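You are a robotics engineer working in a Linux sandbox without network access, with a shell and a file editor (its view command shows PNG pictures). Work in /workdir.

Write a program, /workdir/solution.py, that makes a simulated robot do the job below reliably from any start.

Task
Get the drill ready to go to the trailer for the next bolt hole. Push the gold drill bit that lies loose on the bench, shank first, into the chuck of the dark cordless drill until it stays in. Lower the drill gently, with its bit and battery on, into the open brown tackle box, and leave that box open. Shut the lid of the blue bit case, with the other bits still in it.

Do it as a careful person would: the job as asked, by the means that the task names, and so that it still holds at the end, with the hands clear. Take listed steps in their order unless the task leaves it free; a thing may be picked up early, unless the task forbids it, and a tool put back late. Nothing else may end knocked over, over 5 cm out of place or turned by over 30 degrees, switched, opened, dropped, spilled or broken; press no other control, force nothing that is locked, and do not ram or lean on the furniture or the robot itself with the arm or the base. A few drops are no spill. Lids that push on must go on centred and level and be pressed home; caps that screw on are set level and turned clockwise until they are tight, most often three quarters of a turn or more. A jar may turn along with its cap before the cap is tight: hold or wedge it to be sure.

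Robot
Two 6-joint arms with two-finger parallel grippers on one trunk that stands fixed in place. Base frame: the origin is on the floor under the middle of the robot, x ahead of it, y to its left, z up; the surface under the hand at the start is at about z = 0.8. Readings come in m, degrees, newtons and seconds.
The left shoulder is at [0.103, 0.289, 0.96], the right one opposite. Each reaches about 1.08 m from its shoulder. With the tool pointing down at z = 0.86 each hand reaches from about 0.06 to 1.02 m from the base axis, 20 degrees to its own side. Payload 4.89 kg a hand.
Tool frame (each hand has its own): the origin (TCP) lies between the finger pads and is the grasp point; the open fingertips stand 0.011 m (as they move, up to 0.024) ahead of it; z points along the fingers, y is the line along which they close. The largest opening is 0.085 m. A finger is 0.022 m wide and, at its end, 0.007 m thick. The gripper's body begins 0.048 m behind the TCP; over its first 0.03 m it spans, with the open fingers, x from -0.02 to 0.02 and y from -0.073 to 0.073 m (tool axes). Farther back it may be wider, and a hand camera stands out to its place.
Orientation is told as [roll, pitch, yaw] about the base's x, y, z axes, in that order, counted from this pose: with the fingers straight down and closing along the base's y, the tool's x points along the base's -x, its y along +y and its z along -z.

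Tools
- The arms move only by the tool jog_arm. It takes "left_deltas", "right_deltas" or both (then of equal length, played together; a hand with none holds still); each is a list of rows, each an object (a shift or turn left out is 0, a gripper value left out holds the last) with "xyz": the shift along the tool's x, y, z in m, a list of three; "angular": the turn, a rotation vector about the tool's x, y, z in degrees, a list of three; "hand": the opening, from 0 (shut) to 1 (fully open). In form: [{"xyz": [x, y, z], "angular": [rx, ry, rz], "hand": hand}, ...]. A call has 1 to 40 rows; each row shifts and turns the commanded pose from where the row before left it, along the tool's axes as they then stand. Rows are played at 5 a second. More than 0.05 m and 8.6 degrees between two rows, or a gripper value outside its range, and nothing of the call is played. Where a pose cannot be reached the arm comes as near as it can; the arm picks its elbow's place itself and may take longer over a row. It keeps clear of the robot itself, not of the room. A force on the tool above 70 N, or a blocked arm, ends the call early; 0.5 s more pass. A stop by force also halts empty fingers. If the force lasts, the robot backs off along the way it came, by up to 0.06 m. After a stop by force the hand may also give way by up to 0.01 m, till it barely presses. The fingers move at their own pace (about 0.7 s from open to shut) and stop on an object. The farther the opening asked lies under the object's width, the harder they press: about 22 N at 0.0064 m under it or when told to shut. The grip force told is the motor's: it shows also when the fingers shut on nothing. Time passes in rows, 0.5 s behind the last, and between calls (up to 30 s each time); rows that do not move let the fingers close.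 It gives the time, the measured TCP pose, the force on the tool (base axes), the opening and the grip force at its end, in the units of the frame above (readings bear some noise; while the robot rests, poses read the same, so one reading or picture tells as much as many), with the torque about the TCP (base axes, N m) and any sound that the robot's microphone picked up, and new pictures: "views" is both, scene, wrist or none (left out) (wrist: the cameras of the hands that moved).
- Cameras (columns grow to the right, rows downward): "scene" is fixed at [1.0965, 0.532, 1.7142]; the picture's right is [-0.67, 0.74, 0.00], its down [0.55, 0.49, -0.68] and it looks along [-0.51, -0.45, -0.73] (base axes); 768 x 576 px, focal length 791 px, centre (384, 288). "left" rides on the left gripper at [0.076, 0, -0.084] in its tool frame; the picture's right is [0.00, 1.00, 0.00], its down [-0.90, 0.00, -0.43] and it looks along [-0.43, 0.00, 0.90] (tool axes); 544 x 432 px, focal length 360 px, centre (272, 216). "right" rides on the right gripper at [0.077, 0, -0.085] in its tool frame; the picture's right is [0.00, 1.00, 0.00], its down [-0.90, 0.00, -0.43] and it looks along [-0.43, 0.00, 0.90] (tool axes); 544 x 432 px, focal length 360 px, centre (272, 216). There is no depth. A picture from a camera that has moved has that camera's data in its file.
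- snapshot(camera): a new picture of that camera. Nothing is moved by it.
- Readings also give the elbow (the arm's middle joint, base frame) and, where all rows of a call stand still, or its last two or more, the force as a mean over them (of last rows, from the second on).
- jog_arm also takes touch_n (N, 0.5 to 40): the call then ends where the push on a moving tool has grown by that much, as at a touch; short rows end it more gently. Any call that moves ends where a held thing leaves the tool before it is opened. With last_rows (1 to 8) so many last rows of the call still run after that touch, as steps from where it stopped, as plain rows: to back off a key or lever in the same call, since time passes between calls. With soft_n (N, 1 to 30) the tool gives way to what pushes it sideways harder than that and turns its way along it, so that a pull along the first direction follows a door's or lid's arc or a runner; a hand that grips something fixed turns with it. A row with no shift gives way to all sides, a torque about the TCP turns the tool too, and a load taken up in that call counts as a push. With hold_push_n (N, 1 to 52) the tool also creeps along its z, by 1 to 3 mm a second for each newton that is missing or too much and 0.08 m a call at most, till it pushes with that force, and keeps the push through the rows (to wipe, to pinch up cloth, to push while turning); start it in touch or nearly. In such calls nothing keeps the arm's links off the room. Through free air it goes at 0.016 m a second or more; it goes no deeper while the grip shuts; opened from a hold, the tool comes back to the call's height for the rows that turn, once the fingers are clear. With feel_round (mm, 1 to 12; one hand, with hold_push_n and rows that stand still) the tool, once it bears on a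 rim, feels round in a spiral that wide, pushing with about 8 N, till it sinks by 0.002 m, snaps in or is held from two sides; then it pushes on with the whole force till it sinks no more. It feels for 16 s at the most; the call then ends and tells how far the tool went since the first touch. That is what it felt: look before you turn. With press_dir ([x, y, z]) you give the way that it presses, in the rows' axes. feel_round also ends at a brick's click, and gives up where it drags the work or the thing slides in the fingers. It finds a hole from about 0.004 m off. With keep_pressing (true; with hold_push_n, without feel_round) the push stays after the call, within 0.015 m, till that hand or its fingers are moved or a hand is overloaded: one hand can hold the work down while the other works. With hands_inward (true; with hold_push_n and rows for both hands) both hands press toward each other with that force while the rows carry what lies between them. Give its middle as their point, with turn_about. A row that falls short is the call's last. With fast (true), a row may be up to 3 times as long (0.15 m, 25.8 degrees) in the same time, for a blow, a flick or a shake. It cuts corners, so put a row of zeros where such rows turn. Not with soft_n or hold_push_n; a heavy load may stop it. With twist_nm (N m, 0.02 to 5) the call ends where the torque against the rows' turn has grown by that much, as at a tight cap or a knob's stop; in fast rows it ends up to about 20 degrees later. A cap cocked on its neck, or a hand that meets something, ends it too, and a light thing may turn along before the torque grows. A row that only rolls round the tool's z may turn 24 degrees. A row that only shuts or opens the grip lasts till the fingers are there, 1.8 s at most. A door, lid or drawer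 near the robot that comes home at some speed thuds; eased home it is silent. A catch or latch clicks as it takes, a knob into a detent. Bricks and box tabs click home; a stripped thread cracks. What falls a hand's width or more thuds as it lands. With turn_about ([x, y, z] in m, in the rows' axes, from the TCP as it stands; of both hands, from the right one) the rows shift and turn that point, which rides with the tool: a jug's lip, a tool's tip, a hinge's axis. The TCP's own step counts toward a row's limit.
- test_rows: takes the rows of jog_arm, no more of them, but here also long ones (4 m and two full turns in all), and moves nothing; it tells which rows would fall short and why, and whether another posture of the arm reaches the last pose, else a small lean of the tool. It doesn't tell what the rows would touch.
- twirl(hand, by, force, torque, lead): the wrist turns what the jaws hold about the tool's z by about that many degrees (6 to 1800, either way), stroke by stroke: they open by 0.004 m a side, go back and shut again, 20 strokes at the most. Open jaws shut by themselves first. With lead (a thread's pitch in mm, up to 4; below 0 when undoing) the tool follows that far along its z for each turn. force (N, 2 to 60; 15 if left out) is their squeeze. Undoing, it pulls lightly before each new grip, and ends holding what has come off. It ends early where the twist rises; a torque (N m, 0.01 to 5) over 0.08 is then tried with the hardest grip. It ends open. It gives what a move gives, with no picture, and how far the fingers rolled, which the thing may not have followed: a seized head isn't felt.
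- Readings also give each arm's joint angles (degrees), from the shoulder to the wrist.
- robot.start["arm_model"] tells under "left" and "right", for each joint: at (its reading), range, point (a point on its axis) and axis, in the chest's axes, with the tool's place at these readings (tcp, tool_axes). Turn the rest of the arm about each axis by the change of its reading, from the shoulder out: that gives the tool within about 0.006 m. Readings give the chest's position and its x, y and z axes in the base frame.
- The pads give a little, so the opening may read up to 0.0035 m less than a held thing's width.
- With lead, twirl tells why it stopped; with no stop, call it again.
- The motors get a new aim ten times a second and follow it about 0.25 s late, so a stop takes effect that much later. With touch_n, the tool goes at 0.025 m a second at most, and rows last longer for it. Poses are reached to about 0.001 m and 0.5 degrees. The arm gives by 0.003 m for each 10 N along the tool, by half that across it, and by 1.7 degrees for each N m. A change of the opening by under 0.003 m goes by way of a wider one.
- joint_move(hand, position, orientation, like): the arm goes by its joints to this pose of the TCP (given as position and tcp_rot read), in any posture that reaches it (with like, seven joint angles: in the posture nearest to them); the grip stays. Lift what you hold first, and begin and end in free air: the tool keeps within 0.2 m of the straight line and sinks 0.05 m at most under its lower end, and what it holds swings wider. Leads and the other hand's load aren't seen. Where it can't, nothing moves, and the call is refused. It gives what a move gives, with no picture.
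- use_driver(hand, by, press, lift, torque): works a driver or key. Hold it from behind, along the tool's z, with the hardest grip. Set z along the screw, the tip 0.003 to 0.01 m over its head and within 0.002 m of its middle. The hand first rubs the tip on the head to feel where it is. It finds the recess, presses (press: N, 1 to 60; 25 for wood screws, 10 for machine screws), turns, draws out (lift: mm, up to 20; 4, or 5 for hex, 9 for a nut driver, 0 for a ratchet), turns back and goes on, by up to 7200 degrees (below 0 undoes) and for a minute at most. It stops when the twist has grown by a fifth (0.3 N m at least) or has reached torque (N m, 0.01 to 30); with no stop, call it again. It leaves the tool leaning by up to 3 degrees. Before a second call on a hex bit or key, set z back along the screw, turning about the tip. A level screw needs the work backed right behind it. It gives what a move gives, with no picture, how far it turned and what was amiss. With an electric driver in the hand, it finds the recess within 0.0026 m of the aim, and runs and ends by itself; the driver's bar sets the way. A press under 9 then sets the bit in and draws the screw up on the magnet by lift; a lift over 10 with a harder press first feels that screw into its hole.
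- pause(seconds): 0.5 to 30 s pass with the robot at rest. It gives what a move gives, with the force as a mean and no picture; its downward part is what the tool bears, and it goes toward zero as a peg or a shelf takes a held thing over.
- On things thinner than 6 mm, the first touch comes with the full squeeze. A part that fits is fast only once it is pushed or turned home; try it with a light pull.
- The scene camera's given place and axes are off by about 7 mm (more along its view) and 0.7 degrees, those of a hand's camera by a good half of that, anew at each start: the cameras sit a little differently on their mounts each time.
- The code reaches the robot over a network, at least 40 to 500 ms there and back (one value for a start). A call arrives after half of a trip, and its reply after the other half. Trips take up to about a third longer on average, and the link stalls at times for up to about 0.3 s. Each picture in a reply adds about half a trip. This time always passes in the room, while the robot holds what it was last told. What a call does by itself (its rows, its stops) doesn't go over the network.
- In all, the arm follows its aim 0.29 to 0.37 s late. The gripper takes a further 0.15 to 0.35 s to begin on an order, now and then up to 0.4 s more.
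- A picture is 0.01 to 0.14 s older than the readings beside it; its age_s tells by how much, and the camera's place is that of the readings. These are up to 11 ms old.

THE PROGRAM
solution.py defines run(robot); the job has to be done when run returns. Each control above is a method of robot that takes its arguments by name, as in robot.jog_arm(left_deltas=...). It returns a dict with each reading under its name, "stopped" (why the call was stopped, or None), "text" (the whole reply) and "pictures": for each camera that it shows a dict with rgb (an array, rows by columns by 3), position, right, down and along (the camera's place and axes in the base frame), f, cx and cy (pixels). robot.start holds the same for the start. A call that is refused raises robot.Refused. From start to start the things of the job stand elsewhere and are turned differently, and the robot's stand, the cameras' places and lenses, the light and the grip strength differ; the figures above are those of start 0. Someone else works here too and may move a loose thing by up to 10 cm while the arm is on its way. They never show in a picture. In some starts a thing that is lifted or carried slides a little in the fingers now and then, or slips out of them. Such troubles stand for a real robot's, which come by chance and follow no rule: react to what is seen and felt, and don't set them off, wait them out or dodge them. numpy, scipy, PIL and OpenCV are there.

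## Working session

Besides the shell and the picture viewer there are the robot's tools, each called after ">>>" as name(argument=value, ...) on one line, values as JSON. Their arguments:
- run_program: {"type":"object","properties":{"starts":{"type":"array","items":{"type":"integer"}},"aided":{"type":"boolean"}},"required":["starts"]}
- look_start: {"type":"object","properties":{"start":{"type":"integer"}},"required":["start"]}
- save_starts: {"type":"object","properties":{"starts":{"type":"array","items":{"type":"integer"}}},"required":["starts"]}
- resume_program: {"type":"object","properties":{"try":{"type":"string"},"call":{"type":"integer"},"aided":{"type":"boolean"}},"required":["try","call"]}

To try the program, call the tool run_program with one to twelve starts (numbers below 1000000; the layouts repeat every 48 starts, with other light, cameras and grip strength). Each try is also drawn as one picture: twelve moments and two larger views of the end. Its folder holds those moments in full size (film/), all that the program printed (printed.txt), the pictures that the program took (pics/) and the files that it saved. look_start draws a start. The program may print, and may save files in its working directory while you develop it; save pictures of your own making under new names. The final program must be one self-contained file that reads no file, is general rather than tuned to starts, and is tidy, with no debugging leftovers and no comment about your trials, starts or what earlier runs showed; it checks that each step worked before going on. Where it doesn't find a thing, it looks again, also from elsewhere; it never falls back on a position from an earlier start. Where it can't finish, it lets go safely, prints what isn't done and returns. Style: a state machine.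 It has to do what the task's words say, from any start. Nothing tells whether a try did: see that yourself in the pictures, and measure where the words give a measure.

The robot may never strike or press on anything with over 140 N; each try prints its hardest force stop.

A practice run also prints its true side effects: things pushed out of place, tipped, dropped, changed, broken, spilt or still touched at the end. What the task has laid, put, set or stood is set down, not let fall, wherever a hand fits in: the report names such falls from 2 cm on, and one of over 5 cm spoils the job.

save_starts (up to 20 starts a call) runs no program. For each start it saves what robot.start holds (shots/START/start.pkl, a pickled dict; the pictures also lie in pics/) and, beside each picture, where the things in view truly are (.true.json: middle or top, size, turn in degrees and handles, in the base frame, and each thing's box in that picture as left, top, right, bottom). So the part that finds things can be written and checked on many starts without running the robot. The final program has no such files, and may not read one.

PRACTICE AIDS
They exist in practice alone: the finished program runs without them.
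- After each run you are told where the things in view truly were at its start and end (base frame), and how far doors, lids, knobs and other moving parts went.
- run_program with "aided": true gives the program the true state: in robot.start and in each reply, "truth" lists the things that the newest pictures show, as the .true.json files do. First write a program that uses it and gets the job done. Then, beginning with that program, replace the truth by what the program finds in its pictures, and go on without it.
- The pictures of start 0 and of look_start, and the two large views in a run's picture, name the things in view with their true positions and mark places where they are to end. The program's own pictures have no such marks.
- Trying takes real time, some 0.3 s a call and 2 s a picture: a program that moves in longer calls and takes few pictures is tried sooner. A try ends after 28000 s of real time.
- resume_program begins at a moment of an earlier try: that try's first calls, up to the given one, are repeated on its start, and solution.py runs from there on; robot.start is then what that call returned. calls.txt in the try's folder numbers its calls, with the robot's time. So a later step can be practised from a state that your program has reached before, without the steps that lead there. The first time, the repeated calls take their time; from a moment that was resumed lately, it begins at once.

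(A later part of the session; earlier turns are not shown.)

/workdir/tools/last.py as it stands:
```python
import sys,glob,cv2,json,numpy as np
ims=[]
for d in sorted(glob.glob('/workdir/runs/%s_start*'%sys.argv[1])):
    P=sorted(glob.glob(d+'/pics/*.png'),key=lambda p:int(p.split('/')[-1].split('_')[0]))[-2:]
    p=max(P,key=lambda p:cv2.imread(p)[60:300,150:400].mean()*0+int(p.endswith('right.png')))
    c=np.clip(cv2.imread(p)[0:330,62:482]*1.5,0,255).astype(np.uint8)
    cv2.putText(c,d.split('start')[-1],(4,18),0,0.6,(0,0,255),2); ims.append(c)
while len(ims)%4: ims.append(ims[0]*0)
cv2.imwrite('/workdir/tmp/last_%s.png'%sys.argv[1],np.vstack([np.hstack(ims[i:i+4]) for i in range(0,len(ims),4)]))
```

>>> run_program(starts=[835773,349486,915320,286416,829921,581379,930053,537229,627854,980308,259734,736456])

```text
start 835773: the program ran to its end; ended at 616 s after 270 calls; force stops 0; side effects: none; picture: runs/063_start835773/film.png
truly, at the start (base frame, m): drill chuck middle [0.575, 0.173, 0.948], turned to -0.0 degrees (shut 0.0, open 360.0); black cordless drill middle [0.541, 0.179, 0.86], turned -100.0 degrees; tackle box top [0.828, -0.066, 0.804], turned -133.0 degrees; blue bit case lid middle [0.702, 0.387, 0.888], turned to 112.0 degrees (shut 0.0, open 112.0); tackle box lid middle [0.732, -0.17, 1.136], turned to 98.0 degrees (shut 0.0, open 98.0); brown tackle box middle [0.825, -0.069, 0.895], turned -133.0 degrees; drill clutch ring middle [0.587, 0.171, 0.913], turned to 0.0 degrees (shut 0.0, open 120.0); drill trigger middle [0.542, 0.178, 0.886], slid to -0.0 (shut 0.0, open 0.008); drill speed switch middle [0.631, 0.163, 0.891], slid to 0.0 (shut 0.0, open 0.01); drill direction switch middle [0.564,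 0.169, 0.873], slid to 0.005 (shut -0.005, open 0.005); drill battery middle [0.416, 0.2, 0.864], turned -100.0 degrees; large drill bit middle [0.47, 0.025, 0.805], turned -135.0 degrees
truly, at the end (base frame, m): drill chuck middle [0.901, -0.071, 0.952], turned to -0.2 degrees (shut 0.0, open 360.0); black cordless drill middle [0.867, -0.069, 0.864], turned -92.0 degrees; blue bit case lid middle [0.78, 0.309, 0.826], turned to -0.0 degrees (shut 0.0, open 112.0)
truly, parts that move: drill chuck turns from 0 (shut) to 360 (open) degrees: -0 at the start, -0.2 to -0 on the way, -0.2 at the end; blue bit case lid turns from 0 (shut) to 112 (open) degrees: 112 at the start, -0 to 112 on the way, -0 at the end; tackle box lid turns from 0 (shut) to 98 (open) degrees: 98 at the start, 98 to 98 on the way, 98 at the end; drill clutch ring turns from 0 (shut) to 120 (open) degrees: 0 at the start, 0 to 0 on the way, 0 at the end; drill trigger slides from 0 (shut) to 8 (open) mm: -0 at the start, -0 to -0 on the way, -0 at the end; drill speed switch slides from 0 (shut) to 10 (open) mm: 0 at the start, 0 to 0 on the way, 0 at the end; drill direction switch slides from -5 (shut) to 5 (open) mm: 5 at the start, 5 to 5 on the way, 5 at the end; blue bit case latch slides from 0 (shut) to 22 (open) mm: 0 at the start, 0 to 0 on the way, -0 at the end
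The job is done.

start 349486: the program ran to its end; ended at 582 s after 265 calls; force stops 0; side effects: none; picture: runs/063_start349486/film.png
truly, at the start (base frame, m): drill chuck middle [0.595, 0.159, 0.948], turned to -0.0 degrees (shut 0.0, open 360.0); black cordless drill middle [0.597, 0.125, 0.86], turned 4.0 degrees; tackle box top [0.7, -0.19, 0.804], turned 29.0 degrees; blue bit case lid middle [0.702, 0.316, 0.888], turned to 112.0 degrees (shut 0.0, open 112.0); tackle box lid middle [0.824, -0.121, 1.136], turned to 98.0 degrees (shut 0.0, open 98.0); drill battery middle [0.606, -0.001, 0.864], turned 4.0 degrees; brown tackle box middle [0.704, -0.188, 0.895], turned 29.0 degrees; large drill bit middle [0.47, -0.045, 0.805], turned -135.0 degrees; drill clutch ring middle [0.594, 0.171, 0.913], turned to 0.0 degrees (shut 0.0, open 120.0); drill speed switch middle [0.591, 0.216, 0.891], slid to 0.0 (shut 0.0, open 0.01); drill trigger middle [0.597, 0.126, 0.886], slid to -0.0 (shut 0.0, open 0.008); drill direction switch middle [0.6, 0.15, 0.873], slid to 0.005 (shut -0.005, open 0.005)
truly, at the end (base frame, m): drill chuck middle [0.77, -0.217, 0.952], turned to -0.1 degrees (shut 0.0, open 360.0); black cordless drill middle [0.739, -0.203, 0.864], turned -115.0 degrees; blue bit case lid middle [0.78, 0.238, 0.826], turned to -0.0 degrees (shut 0.0, open 112.0)
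truly, parts that move: drill chuck turns from 0 (shut) to 360 (open) degrees: -0 at the start, -0.2 to -0 on the way, -0.1 at the end; blue bit case lid turns from 0 (shut) to 112 (open) degrees: 112 at the start, -0 to 112 on the way, -0 at the end; tackle box lid turns from 0 (shut) to 98 (open) degrees: 98 at the start, 98 to 98 on the way, 98 at the end; drill clutch ring turns from 0 (shut) to 120 (open) degrees: 0 at the start, 0 to 0 on the way, 0 at the end; drill speed switch slides from 0 (shut) to 10 (open) mm: 0 at the start, 0 to 0 on the way, 0 at the end; drill trigger slides from 0 (shut) to 8 (open) mm: -0 at the start, -0 to -0 on the way, -0 at the end; drill direction switch slides from -5 (shut) to 5 (open) mm: 5 at the start, 5 to 5 on the way, 5 at the end; blue bit case latch slides from 0 (shut) to 22 (open) mm: 0 at the start, 0 to 0 on the way, 0 at the end
The job is done.

start 915320: the program ran to its end; ended at 615 s after 286 calls; force stops 0; side effects: none; picture: runs/063_start915320/film.png
truly, at the start (base frame, m): drill chuck middle [0.54, 0.303, 0.948], turned to -0.0 degrees (shut 0.0, open 360.0); black cordless drill middle [0.535, 0.269, 0.86], turned -9.0 degrees; blue bit case lid middle [0.702, 0.316, 0.888], turned to 112.0 degrees (shut 0.0, open 112.0); drill clutch ring middle [0.542, 0.315, 0.913], turned to 0.0 degrees (shut 0.0, open 120.0); drill speed switch middle [0.549, 0.359, 0.891], slid to 0.0 (shut 0.0, open 0.01); drill trigger middle [0.535, 0.27, 0.886], slid to -0.0 (shut 0.0, open 0.008); drill direction switch middle [0.544, 0.292, 0.873], slid to 0.005 (shut -0.005, open 0.005); drill battery middle [0.516, 0.144, 0.864], turned -9.0 degrees; large drill bit middle [0.47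, -0.045, 0.805], turned -135.0 degrees
truly, at the end (base frame, m): drill chuck middle [0.933, -0.227, 0.952], turned to -0.3 degrees (shut 0.0, open 360.0); black cordless drill middle [0.904, -0.21, 0.864], turned -120.0 degrees; blue bit case lid middle [0.78, 0.238, 0.826], turned to -0.0 degrees (shut 0.0, open 112.0)
truly, parts that move: drill chuck turns from 0 (shut) to 360 (open) degrees: -0 at the start, -0.4 to -0 on the way, -0.3 at the end; blue bit case lid turns from 0 (shut) to 112 (open) degrees: 112 at the start, -0 to 112 on the way, -0 at the end; drill clutch ring turns from 0 (shut) to 120 (open) degrees: 0 at the start, 0 to 0 on the way, -0 at the end; drill speed switch slides from 0 (shut) to 10 (open) mm: 0 at the start, 0 to 0 on the way, 0 at the end; drill trigger slides from 0 (shut) to 8 (open) mm: -0 at the start, -0 to -0 on the way, -0 at the end; drill direction switch slides from -5 (shut) to 5 (open) mm: 5 at the start, 5 to 5 on the way, 5 at the end; blue bit case latch slides from 0 (shut) to 22 (open) mm: 0 at the start, 0 to 0 on the way, 0 at the end; tackle box lid turns from 0 (shut) to 98 (open) degrees: 98 at the start, 98 to 98 on the way, 98 at the end
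The job is done.

start 286416: the program ran to its end; ended at 845 s after 375 calls; force stops 0; side effects: none; picture: runs/063_start286416/film.png
truly, at the start (base frame, m): drill chuck middle [0.479, 0.128, 0.948], turned to -0.0 degrees (shut 0.0, open 360.0); black cordless drill middle [0.455, 0.104, 0.86], turned -45.0 degrees; tackle box top [0.815, -0.298, 0.804], turned 10.0 degrees; blue bit case lid middle [0.702, 0.316, 0.888], turned to 112.0 degrees (shut 0.0, open 112.0); drill clutch ring middle [0.488, 0.137, 0.913], turned to 0.0 degrees (shut 0.0, open 120.0); drill speed switch middle [0.52, 0.168, 0.891], slid to 0.0 (shut 0.0, open 0.01); drill battery middle [0.365, 0.015, 0.864], turned -45.0 degrees; drill trigger middle [0.455, 0.105, 0.886], slid to -0.0 (shut 0.0, open 0.008); drill direction switch middle [0.476, 0.118, 0.873], slid to 0.005 (shut -0.005, open 0.005); large drill bit middle [0.47, -0.045, 0.805], turned -135.0 degrees
truly, at the end (base frame, m): drill chuck middle [0.873, -0.347, 0.952], turned to 0.1 degrees (shut 0.0, open 360.0); black cordless drill middle [0.848, -0.323, 0.864], turned -134.0 degrees; tackle box top [0.815, -0.298, 0.804], turned 10.0 degrees; blue bit case lid middle [0.78, 0.238, 0.826], turned to -0.0 degrees (shut 0.0, open 112.0)
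truly, parts that move: drill chuck turns from 0 (shut) to 360 (open) degrees: -0 at the start, -0.1 to 0.1 on the way, 0.1 at the end; blue bit case lid turns from 0 (shut) to 112 (open) degrees: 112 at the start, -0 to 112 on the way, -0 at the end; drill clutch ring turns from 0 (shut) to 120 (open) degrees: 0 at the start, 0 to 0 on the way, 0 at the end; drill speed switch slides from 0 (shut) to 10 (open) mm: 0 at the start, 0 to 0 on the way, 0 at the end; drill trigger slides from 0 (shut) to 8 (open) mm: -0 at the start, -0 to -0 on the way, -0 at the end; drill direction switch slides from -5 (shut) to 5 (open) mm: 5 at the start, 5 to 5 on the way, 5 at the end; tackle box lid turns from 0 (shut) to 98 (open) degrees: 98 at the start, 98 to 98 on the way, 98 at the end; blue bit case latch slides from 0 (shut) to 22 (open) mm: 0 at the start, 0 to 0 on the way, -0 at the end
Setback: stopped in row 13 (right hand): the held thing left the tool; the commanded pose is now the measured one
The job is done.

start 829921: the program ran to its end; ended at 670 s after 270 calls; force stops 0; side effects: none; picture: runs/063_start829921/film.png
truly, at the start (base frame, m): drill chuck middle [0.533, 0.186, 0.948], turned to -0.0 degrees (shut 0.0, open 360.0); black cordless drill middle [0.519, 0.154, 0.86], turned -23.0 degrees; tackle box top [0.747, -0.103, 0.804], turned -43.0 degrees; blue bit case lid middle [0.702, 0.316, 0.888], turned to 112.0 degrees (shut 0.0, open 112.0); drill battery middle [0.469, 0.038, 0.864], turned -23.0 degrees; large drill bit middle [0.47, -0.045, 0.805], turned -135.0 degrees; drill trigger middle [0.519, 0.155, 0.886], slid to -0.0 (shut 0.0, open 0.008); drill clutch ring middle [0.537, 0.197, 0.913], turned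 to 0.0 degrees (shut 0.0, open 120.0); drill direction switch middle [0.533, 0.175, 0.873], slid to 0.005 (shut -0.005, open 0.005); drill speed switch middle [0.555, 0.238, 0.891], slid to 0.0 (shut 0.0, open 0.01); brown tackle box middle [0.75, -0.106, 0.895], turned -43.0 degrees; tackle box lid middle [0.85, -0.201, 1.136], turned to 98.0 degrees (shut 0.0, open 98.0)
truly, at the end (base frame, m): drill chuck middle [0.74, -0.179, 0.952], turned to 0.2 degrees (shut 0.0, open 360.0); black cordless drill middle [0.745, -0.145, 0.864], turned 173.0 degrees; tackle box top [0.747, -0.103, 0.804], turned -43.0 degrees; blue bit case lid middle [0.78, 0.238, 0.826], turned to -0.0 degrees (shut 0.0, open 112.0)
truly, parts that move: drill chuck turns from 0 (shut) to 360 (open) degrees: -0 at the start, -0.1 to 0.2 on the way, 0.2 at the end; blue bit case lid turns from 0 (shut) to 112 (open) degrees: 112 at the start, -0 to 112 on the way, -0 at the end; drill trigger slides from 0 (shut) to 8 (open) mm: -0 at the start, -0 to -0 on the way, -0 at the end; drill clutch ring turns from 0 (shut) to 120 (open) degrees: 0 at the start, 0 to 0 on the way, 0 at the end; drill direction switch slides from -5 (shut) to 5 (open) mm: 5 at the start, 5 to 5 on the way, 5 at the end; drill speed switch slides from 0 (shut) to 10 (open) mm: 0 at the start, 0 to 0 on the way, 0 at the end; tackle box lid turns from 0 (shut) to 98 (open) degrees: 98 at the start, 98 to 98 on the way, 98 at the end; blue bit case latch slides from 0 (shut) to 22 (open) mm: 0 at the start, 0 to 0 on the way, 0 at the end
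The job is done.

start 581379: the program ran to its end; ended at 885 s after 331 calls; force stops 0; side effects: none; picture: runs/063_start581379/film.png
truly, at the start (base frame, m): drill chuck middle [0.929, 0.13, 0.948], turned to -0.0 degrees (shut 0.0, open 360.0); black cordless drill middle [0.914, 0.099, 0.86], turned -26.0 degrees; tackle box top [0.723, -0.173, 0.804], turned 137.0 degrees; blue bit case lid middle [0.702, 0.387, 0.888], turned to 112.0 degrees (shut 0.0, open 112.0); tackle box lid middle [0.62, -0.076, 1.136], turned to 97.9 degrees (shut 0.0, open 98.0); brown tackle box middle [0.72, -0.171, 0.895], turned 137.0 degrees; thickest drill bit middle [0.736, 0.274, 0.809], turned -135.0 degrees; thick drill bit middle [0.759, 0.29, 0.808], turned -135.0 degrees; blue bit case middle [0.776, 0.313, 0.811], turned -135.0 degrees; medium drill bit middle [0.785, 0.304, 0.807], turned -135.0 degrees; thin drill bit middle [0.807, 0.321, 0.806], turned -135.0 degrees; thinnest drill bit middle [0.83, 0.338, 0.806], turned -135.0 degrees; blue bit case latch middle [0.809, 0.226, 0.818], slid to 0.0 (shut 0.0, open 0.022); large drill bit middle [0.47, 0.025, 0.805], turned -135.0 degrees
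truly, at the end (base frame, m): drill chuck middle [0.729, -0.097, 0.952], turned to -0.1 degrees (shut 0.0, open 360.0); black cordless drill middle [0.725, -0.131, 0.864], turned -7.0 degrees; blue bit case lid middle [0.78, 0.309, 0.826], turned to -0.0 degrees (shut 0.0, open 112.0)
truly, parts that move: drill chuck turns from 0 (shut) to 360 (open) degrees: -0 at the start, -0.1 to 0.5 on the way, -0.1 at the end; blue bit case lid turns from 0 (shut) to 112 (open) degrees: 112 at the start, -0 to 112 on the way, -0 at the end; tackle box lid turns from 0 (shut) to 98 (open) degrees: 97.9 at the start, 97.9 to 98 on the way, 98 at the end; blue bit case latch slides from 0 (shut) to 22 (open) mm: 0 at the start, 0 to 0 on the way, 0 at the end; drill speed switch slides from 0 (shut) to 10 (open) mm: 0 at the start, 0 to 0 on the way, 0 at the end; drill clutch ring turns from 0 (shut) to 120 (open) degrees: 0 at the start, 0 to 0 on the way, 0 at the end; drill trigger slides from 0 (shut) to 8 (open) mm: -0 at the start, -0 to -0 on the way, -0 at the end; drill direction switch slides from -5 (shut) to 5 (open) mm: 5 at the start, 5 to 5 on the way, 5 at the end
The job is done.

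start 930053: the program ran to its end; ended at 864 s after 372 calls; force stops 0; side effects: none; picture: runs/063_start930053/film.png
truly, at the start (base frame, m): drill chuck middle [0.541, 0.116, 0.948], turned to -0.0 degrees (shut 0.0, open 360.0); black cordless drill middle [0.522, 0.088, 0.86], turned -33.0 degrees; blue bit case lid middle [0.702, 0.316, 0.888], turned to 112.0 degrees (shut 0.0, open 112.0); tackle box lid middle [0.629, -0.195, 1.136], turned to 98.0 degrees (shut 0.0, open 98.0); drill battery middle [0.453, -0.018, 0.864], turned -33.0 degrees; drill trigger middle [0.523, 0.089, 0.886], slid to -0.0 (shut 0.0, open 0.008); drill clutch ring middle [0.548, 0.127, 0.913], turned to 0.0 degrees (shut 0.0, open 120.0); drill direction switch middle [0.54, 0.106, 0.873], slid to 0.005 (shut -0.005, open 0.005); large drill bit middle [0.447, -0.068, 0.805], turned -134.0 degrees; brown tackle box middle [0.759, -0.24, 0.895], turned 161.0 degrees; drill speed switch middle [0.573, 0.164, 0.891], slid to 0.0 (shut 0.0, open 0.01); blue bit case middle [0.776, 0.243, 0.811], turned -135.0 degrees; wire brush middle [0.912, 0.658, 0.82], turned -135.0 degrees; thick drill bit middle [0.759, 0.219, 0.808], turned -135.0 degrees; thin drill bit middle [0.807, 0.251, 0.806], turned -135.0 degrees; medium drill bit middle [0.785, 0.233, 0.807], turned -135.0 degrees
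truly, at the end (base frame, m): drill chuck middle [0.787, -0.188, 0.952], turned to -0.1 degrees (shut 0.0, open 360.0); black cordless drill middle [0.788, -0.223, 0.864], turned 1.0 degrees; tackle box top [0.763, -0.241, 0.804], turned 161.0 degrees; blue bit case lid middle [0.78, 0.238, 0.826], turned to -0.0 degrees (shut 0.0, open 112.0)
truly, parts that move: drill chuck turns from 0 (shut) to 360 (open) degrees: -0 at the start, -0.1 to 0.3 on the way, -0.1 at the end; blue bit case lid turns from 0 (shut) to 112 (open) degrees: 112 at the start, -0 to 112 on the way, -0 at the end; tackle box lid turns from 0 (shut) to 98 (open) degrees: 98 at the start, 98 to 98 on the way, 98 at the end; drill trigger slides from 0 (shut) to 8 (open) mm: -0 at the start, -0 to -0 on the way, -0 at the end; drill clutch ring turns from 0 (shut) to 120 (open) degrees: 0 at the start, 0 to 0 on the way, 0 at the end; drill direction switch slides from -5 (shut) to 5 (open) mm: 5 at the start, 5 to 5 on the way, 5 at the end; drill speed switch slides from 0 (shut) to 10 (open) mm: 0 at the start, 0 to 0 on the way, 0 at the end; blue bit case latch slides from 0 (shut) to 22 (open) mm: 0 at the start, 0 to 0 on the way, 0 at the end
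The job is done.

start 537229: the program ran to its end; ended at 874 s after 345 calls; force stops 0; side effects: none; picture: runs/063_start537229/film.png
truly, at the start (base frame, m): drill chuck middle [0.805, 0.1, 0.948], turned to -0.0 degrees (shut 0.0, open 360.0); black cordless drill middle [0.781, 0.076, 0.86], turned -46.0 degrees; tackle box top [0.878, -0.174, 0.804], turned 152.0 degrees; blue bit case lid middle [0.7, 0.321, 0.888], turned to 111.9 degrees (shut 0.0, open 112.0); tackle box lid middle [0.752, -0.108, 1.136], turned to 98.0 degrees (shut 0.0, open 98.0); drill battery middle [0.689, -0.011, 0.864], turned -46.0 degrees; large drill bit middle [0.47, -0.045, 0.805], turned -135.0 degrees; drill clutch ring middle [0.814, 0.108, 0.913], turned to 0.0 degrees (shut 0.0, open 120.0); thickest drill bit middle [0.734, 0.205, 0.809], turned -136.0 degrees; thick drill bit middle [0.757, 0.221, 0.808], turned -136.0 degrees; blue bit case middle [0.772, 0.246, 0.811], turned -136.0 degrees; medium drill bit middle [0.783, 0.235, 0.807], turned -136.0 degrees; drill speed switch middle [0.847, 0.14, 0.891], slid to 0.0 (shut 0.0, open 0.01); drill trigger middle [0.781, 0.077, 0.886], slid to -0.0 (shut 0.0, open 0.008); thin drill bit middle [0.805, 0.252, 0.806], turned -136.0 degrees; drill direction switch middle [0.802, 0.09, 0.873], slid to 0.005 (shut -0.005, open 0.005)
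truly, at the end (base frame, m): drill chuck middle [0.908, -0.119, 0.952], turned to -0.1 degrees (shut 0.0, open 360.0); black cordless drill middle [0.904, -0.153, 0.864], turned -8.0 degrees; blue bit case lid middle [0.776, 0.241, 0.826], turned to -0.0 degrees (shut 0.0, open 112.0)
truly, parts that move: drill chuck turns from 0 (shut) to 360 (open) degrees: -0 at the start, -0.4 to -0 on the way, -0.1 at the end; blue bit case lid turns from 0 (shut) to 112 (open) degrees: 111.9 at the start, -0 to 111.9 on the way, -0 at the end; tackle box lid turns from 0 (shut) to 98 (open) degrees: 98 at the start, 98 to 98 on the way, 98 at the end; drill clutch ring turns from 0 (shut) to 120 (open) degrees: 0 at the start, 0 to 0 on the way, 0 at the end; drill speed switch slides from 0 (shut) to 10 (open) mm: 0 at the start, 0 to 0 on the way, 0 at the end; drill trigger slides from 0 (shut) to 8 (open) mm: -0 at the start, -0 to -0 on the way, -0 at the end; drill direction switch slides from -5 (shut) to 5 (open) mm: 5 at the start, 5 to 5 on the way, 5 at the end; blue bit case latch slides from 0 (shut) to 22 (open) mm: 0 at the start, 0 to 0 on the way, 0 at the end
The job is done.

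start 627854: the program ran to its end; ended at 814 s after 340 calls; force stops 0; side effects: none; picture: runs/063_start627854/film.png
truly, at the start (base frame, m): drill chuck middle [0.597, -0.045, 0.948], turned to -0.0 degrees (shut 0.0, open 360.0); black cordless drill middle [0.629, -0.058, 0.86], turned 67.0 degrees; tackle box top [0.917, -0.218, 0.804], turned -40.0 degrees; blue bit case lid middle [0.737, 0.281, 0.888], turned to 112.0 degrees (shut 0.0, open 112.0); drill clutch ring middle [0.586, -0.04, 0.913], turned to 0.0 degrees (shut 0.0, open 120.0); drill speed switch middle [0.544, -0.022, 0.891], slid to 0.0 (shut 0.0, open 0.01); drill trigger middle [0.628, -0.058, 0.886], slid to -0.0 (shut 0.0, open 0.008); drill direction switch middle [0.608, -0.044, 0.873], slid to 0.005 (shut -0.005, open 0.005); large drill bit middle [0.505, -0.081, 0.805], turned -135.0 degrees; drill battery middle [0.745, -0.108, 0.864], turned 67.0 degrees
truly, at the end (base frame, m): drill chuck middle [0.991, -0.205, 0.952], turned to 0.3 degrees (shut 0.0, open 360.0); black cordless drill middle [0.957, -0.212, 0.864], turned -79.0 degrees; tackle box top [0.917, -0.218, 0.804], turned -40.0 degrees; blue bit case lid middle [0.815, 0.203, 0.826], turned to -0.0 degrees (shut 0.0, open 112.0)
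truly, parts that move: drill chuck turns from 0 (shut) to 360 (open) degrees: -0 at the start, -0 to 0.3 on the way, 0.3 at the end; blue bit case lid turns from 0 (shut) to 112 (open) degrees: 112 at the start, -0 to 112 on the way, -0 at the end; drill clutch ring turns from 0 (shut) to 120 (open) degrees: 0 at the start, 0 to 0 on the way, 0 at the end; drill speed switch slides from 0 (shut) to 10 (open) mm: 0 at the start, 0 to 0 on the way, 0 at the end; drill trigger slides from 0 (shut) to 8 (open) mm: -0 at the start, -0 to -0 on the way, -0 at the end; drill direction switch slides from -5 (shut) to 5 (open) mm: 5 at the start, 5 to 5 on the way, 5 at the end; tackle box lid turns from 0 (shut) to 98 (open) degrees: 95.4 at the start, 95.4 to 95.5 on the way, 95.5 at the end; blue bit case latch slides from 0 (shut) to 22 (open) mm: 0 at the start, 0 to 0 on the way, 0 at the end
The job is done.

start 980308: the program ran to its end; ended at 662 s after 300 calls; force stops 0; side effects: none; picture: runs/063_start980308/film.png
truly, at the start (base frame, m): drill chuck middle [0.628, 0.216, 0.948], turned to -0.0 degrees (shut 0.0, open 360.0); black cordless drill middle [0.647, 0.188, 0.86], turned 35.0 degrees; tackle box top [0.909, -0.095, 0.804], turned -123.0 degrees; blue bit case lid middle [0.773, 0.316, 0.888], turned to 112.0 degrees (shut 0.0, open 112.0); drill speed switch middle [0.595, 0.263, 0.891], slid to 0.0 (shut 0.0, open 0.01); drill clutch ring middle [0.621, 0.226, 0.913], turned to 0.0 degrees (shut 0.0, open 120.0); drill direction switch middle [0.637, 0.211, 0.873], slid to 0.005 (shut -0.005, open 0.005); drill trigger middle [0.647, 0.188, 0.886], slid to -0.0 (shut 0.0, open 0.008); large drill bit middle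 [0.54, -0.045, 0.805], turned -135.0 degrees
truly, at the end (base frame, m): drill chuck middle [0.936, -0.163, 0.952], turned to -0.3 degrees (shut 0.0, open 360.0); black cordless drill middle [0.926, -0.13, 0.864], turned -164.0 degrees; tackle box top [0.909, -0.095, 0.804], turned -123.0 degrees; blue bit case lid middle [0.851, 0.238, 0.826], turned to -0.0 degrees (shut 0.0, open 112.0)
truly, parts that move: drill chuck turns from 0 (shut) to 360 (open) degrees: -0 at the start, -0.3 to -0 on the way, -0.3 at the end; blue bit case lid turns from 0 (shut) to 112 (open) degrees: 112 at the start, -0 to 112 on the way, -0 at the end; drill speed switch slides from 0 (shut) to 10 (open) mm: 0 at the start, 0 to 0 on the way, 0 at the end; drill clutch ring turns from 0 (shut) to 120 (open) degrees: 0 at the start, 0 to 0 on the way, 0 at the end; drill direction switch slides from -5 (shut) to 5 (open) mm: 5 at the start, 5 to 5 on the way, 5 at the end; drill trigger slides from 0 (shut) to 8 (open) mm: -0 at the start, -0 to -0 on the way, -0 at the end; tackle box lid turns from 0 (shut) to 98 (open) degrees: 98 at the start, 98 to 98 on the way, 98 at the end; blue bit case latch slides from 0 (shut) to 22 (open) mm: 0 at the start, 0 to 0 on the way, 0 at the end
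The job is done.

start 259734: the program ran to its end; ended at 1041 s after 479 calls; force stops 0; side effects: none; picture: runs/063_start259734/film.png
truly, at the start (base frame, m): drill chuck middle [0.435, 0.074, 0.948], turned to -0.0 degrees (shut 0.0, open 360.0); black cordless drill middle [0.462, 0.052, 0.86], turned 50.0 degrees; tackle box top [0.717, -0.206, 0.804], turned 127.0 degrees; blue bit case lid middle [0.702, 0.316, 0.888], turned to 112.0 degrees (shut 0.0, open 112.0); tackle box lid middle [0.631, -0.093, 1.136], turned to 98.0 degrees (shut 0.0, open 98.0); drill clutch ring middle [0.426, 0.082, 0.913], turned to 0.0 degrees (shut 0.0, open 120.0); drill trigger middle [0.461, 0.053, 0.886], slid to -0.0 (shut 0.0, open 0.008); drill battery middle [0.559, -0.029, 0.864], turned 50.0 degrees; drill direction switch middle [0.446, 0.072, 0.873], slid to 0.005 (shut -0.005, open 0.005); drill speed switch middle [0.391, 0.11, 0.891], slid to 0.0 (shut 0.0, open 0.01); large drill bit middle [0.47, -0.045, 0.805], turned -135.0 degrees; brown tackle box middle [0.715, -0.203, 0.895], turned 127.0 degrees; thickest drill bit middle [0.736, 0.203, 0.809], turned -135.0 degrees
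truly, at the end (base frame, m): drill chuck middle [0.736, -0.137, 0.952], turned to 0.4 degrees (shut 0.0, open 360.0); black cordless drill middle [0.726, -0.169, 0.864], turned -17.0 degrees; tackle box top [0.717, -0.206, 0.804], turned 127.0 degrees; blue bit case lid middle [0.78, 0.238, 0.826], turned to -0.0 degrees (shut 0.0, open 112.0)
truly, parts that move: drill chuck turns from 0 (shut) to 360 (open) degrees: -0 at the start, -0.2 to 0.5 on the way, 0.4 at the end; blue bit case lid turns from 0 (shut) to 112 (open) degrees: 112 at the start, -0 to 112 on the way, -0 at the end; tackle box lid turns from 0 (shut) to 98 (open) degrees: 98 at the start, 98 to 98 on the way, 98 at the end; drill clutch ring turns from 0 (shut) to 120 (open) degrees: 0 at the start, 0 to 0 on the way, 0 at the end; drill trigger slides from 0 (shut) to 8 (open) mm: -0 at the start, -0 to -0 on the way, -0 at the end; drill direction switch slides from -5 (shut) to 5 (open) mm: 5 at the start, 5 to 5 on the way, 5 at the end; drill speed switch slides from 0 (shut) to 10 (open) mm: 0 at the start, 0 to 0 on the way, 0 at the end; blue bit case latch slides from 0 (shut) to 22 (open) mm: 0 at the start, 0 to 0 on the way, -0 at the end
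Setback: stopped in row 12 (left hand): the held thing left the tool; the commanded pose is now the measured one
Setback: stopped in row 10 (left hand): the held thing left the tool; the commanded pose is now the measured one
Setback: stopped in row 9 (left hand): the held thing left the tool; the commanded pose is now the measured one
The job is done.

start 736456: the program ran to its end; ended at 603 s after 273 calls; force stops 0; side effects: none; picture: runs/063_start736456/film.png
truly, at the start (base frame, m): drill chuck middle [0.529, 0.03, 0.948], turned to -0.0 degrees (shut 0.0, open 360.0); black cordless drill middle [0.555, 0.007, 0.86], turned 49.0 degrees; tackle box top [0.9, -0.12, 0.804], turned 56.0 degrees; blue bit case lid middle [0.737, 0.281, 0.888], turned to 112.0 degrees (shut 0.0, open 112.0); drill clutch ring middle [0.52, 0.038, 0.913], turned to 0.0 degrees (shut 0.0, open 120.0); drill trigger middle [0.554, 0.008, 0.886], slid to -0.0 (shut 0.0, open 0.008); drill battery middle [0.65, -0.076, 0.864], turned 49.0 degrees; drill direction switch middle [0.54, 0.027, 0.873], slid to 0.005 (shut -0.005, open 0.005); drill speed switch middle [0.486, 0.068, 0.891], slid to 0.0 (shut 0.0, open 0.01); large drill bit middle [0.505, -0.081, 0.805], turned -135.0 degrees
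truly, at the end (base frame, m): drill chuck middle [0.976, -0.113, 0.952], turned to 0.0 degrees (shut 0.0, open 360.0); black cordless drill middle [0.942, -0.114, 0.864], turned -88.0 degrees; blue bit case lid middle [0.815, 0.203, 0.826], turned to -0.0 degrees (shut 0.0, open 112.0)
truly, parts that move: drill chuck turns from 0 (shut) to 360 (open) degrees: -0 at the start, -0 to 0.2 on the way, 0 at the end; blue bit case lid turns from 0 (shut) to 112 (open) degrees: 112 at the start, -0 to 112 on the way, -0 at the end; drill clutch ring turns from 0 (shut) to 120 (open) degrees: 0 at the start, 0 to 0 on the way, 0 at the end; drill trigger slides from 0 (shut) to 8 (open) mm: -0 at the start, -0 to -0 on the way, -0 at the end; drill direction switch slides from -5 (shut) to 5 (open) mm: 5 at the start, 5 to 5 on the way, 5 at the end; drill speed switch slides from 0 (shut) to 10 (open) mm: 0 at the start, 0 to 0 on the way, 0 at the end; blue bit case latch slides from 0 (shut) to 22 (open) mm: 0 at the start, 0 to 0 on the way, 0 at the end; tackle box lid turns from 0 (shut) to 98 (open) degrees: 98 at the start, 98 to 98 on the way, 98 at the end
The job is done.
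```

```bash
cd /workdir; python tools/last.py 063; for s in 062_start534754 062_start233703 063_start286416 063_start259734; do ls runs/$s/pics | grep png | tr '\n' ' ' | sed 's/.png//g; s/_left/l/g; s/_right/r/g'; echo; done
```

```text
000l 000r 000_scene 013l 018l 023l 028r 033r 038r 051r 053l 070l 091l 095l 100l 105r 109r 114r 124r 127l 132r 151l 155l 160l 164r 169r 173r 183r 185l 193r 207l 212l 216l 220r 225r 229r 240r 242l 250r 265r 267l 272l 277l 327l 331l 335l 339r 343r 348r 359r 361l 374l 395l 399l 403l 407r 411r 415r 424l 434r 445l 447r 466l 470l 474l 478r 483r 487r 495l 505r 
000l 000r 000_scene 013l 018l 023l 028r 033r 038r 054r 056l 072l 093l 097l 102l 107r 111r 116r 128r 130l 138r 154l 158l 163l 167r 171r 176r 189r 191l 198r 208r 210l 216l 220l 265l 269l 273l 277r 282r 286r 299r 301l 318l 339l 343l 347l 352r 356r 360r 368l 378r 388l 390r 408l 412l 416l 420r 424r 429r 437l 446r 
000l 000r 000_scene 011l 016l 021l 026r 031r 036r 052r 054l 063r 084l 088l 093l 098r 102r 107r 119r 121l 134l 151l 155l 160l 164r 169r 173r 183l 185r 192l 204l 206r 212r 216r 244l 248l 253l 257r 261r 265r 276r 278l 294l 312l 316l 321l 325r 329r 333r 342l 351r 361l 363r 381l 385l 389l 394r 398r 402r 410l 420r 
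000l 000r 000_scene 013l 018l 023l 028r 033r 038r 054l 056r 073r 091l 096l 101l 105r 110r 114r 125l 127r 134l 151l 155l 160l 164r 168r 173r 184l 186r 191l 205l 209l 214l 218r 222r 227r 238l 240r 245l 260l 265l 269l 273r 277r 282r 292l 294r 299l 311l 313r 319r 323r 351l 355l 359l 363r 367r 372r 381r 383l 400l 420l 424l 428l 432r 436r 440r 449l 458r 469l 471r 489l 493l 497l 501r 505r 509r 518l 527r 
```

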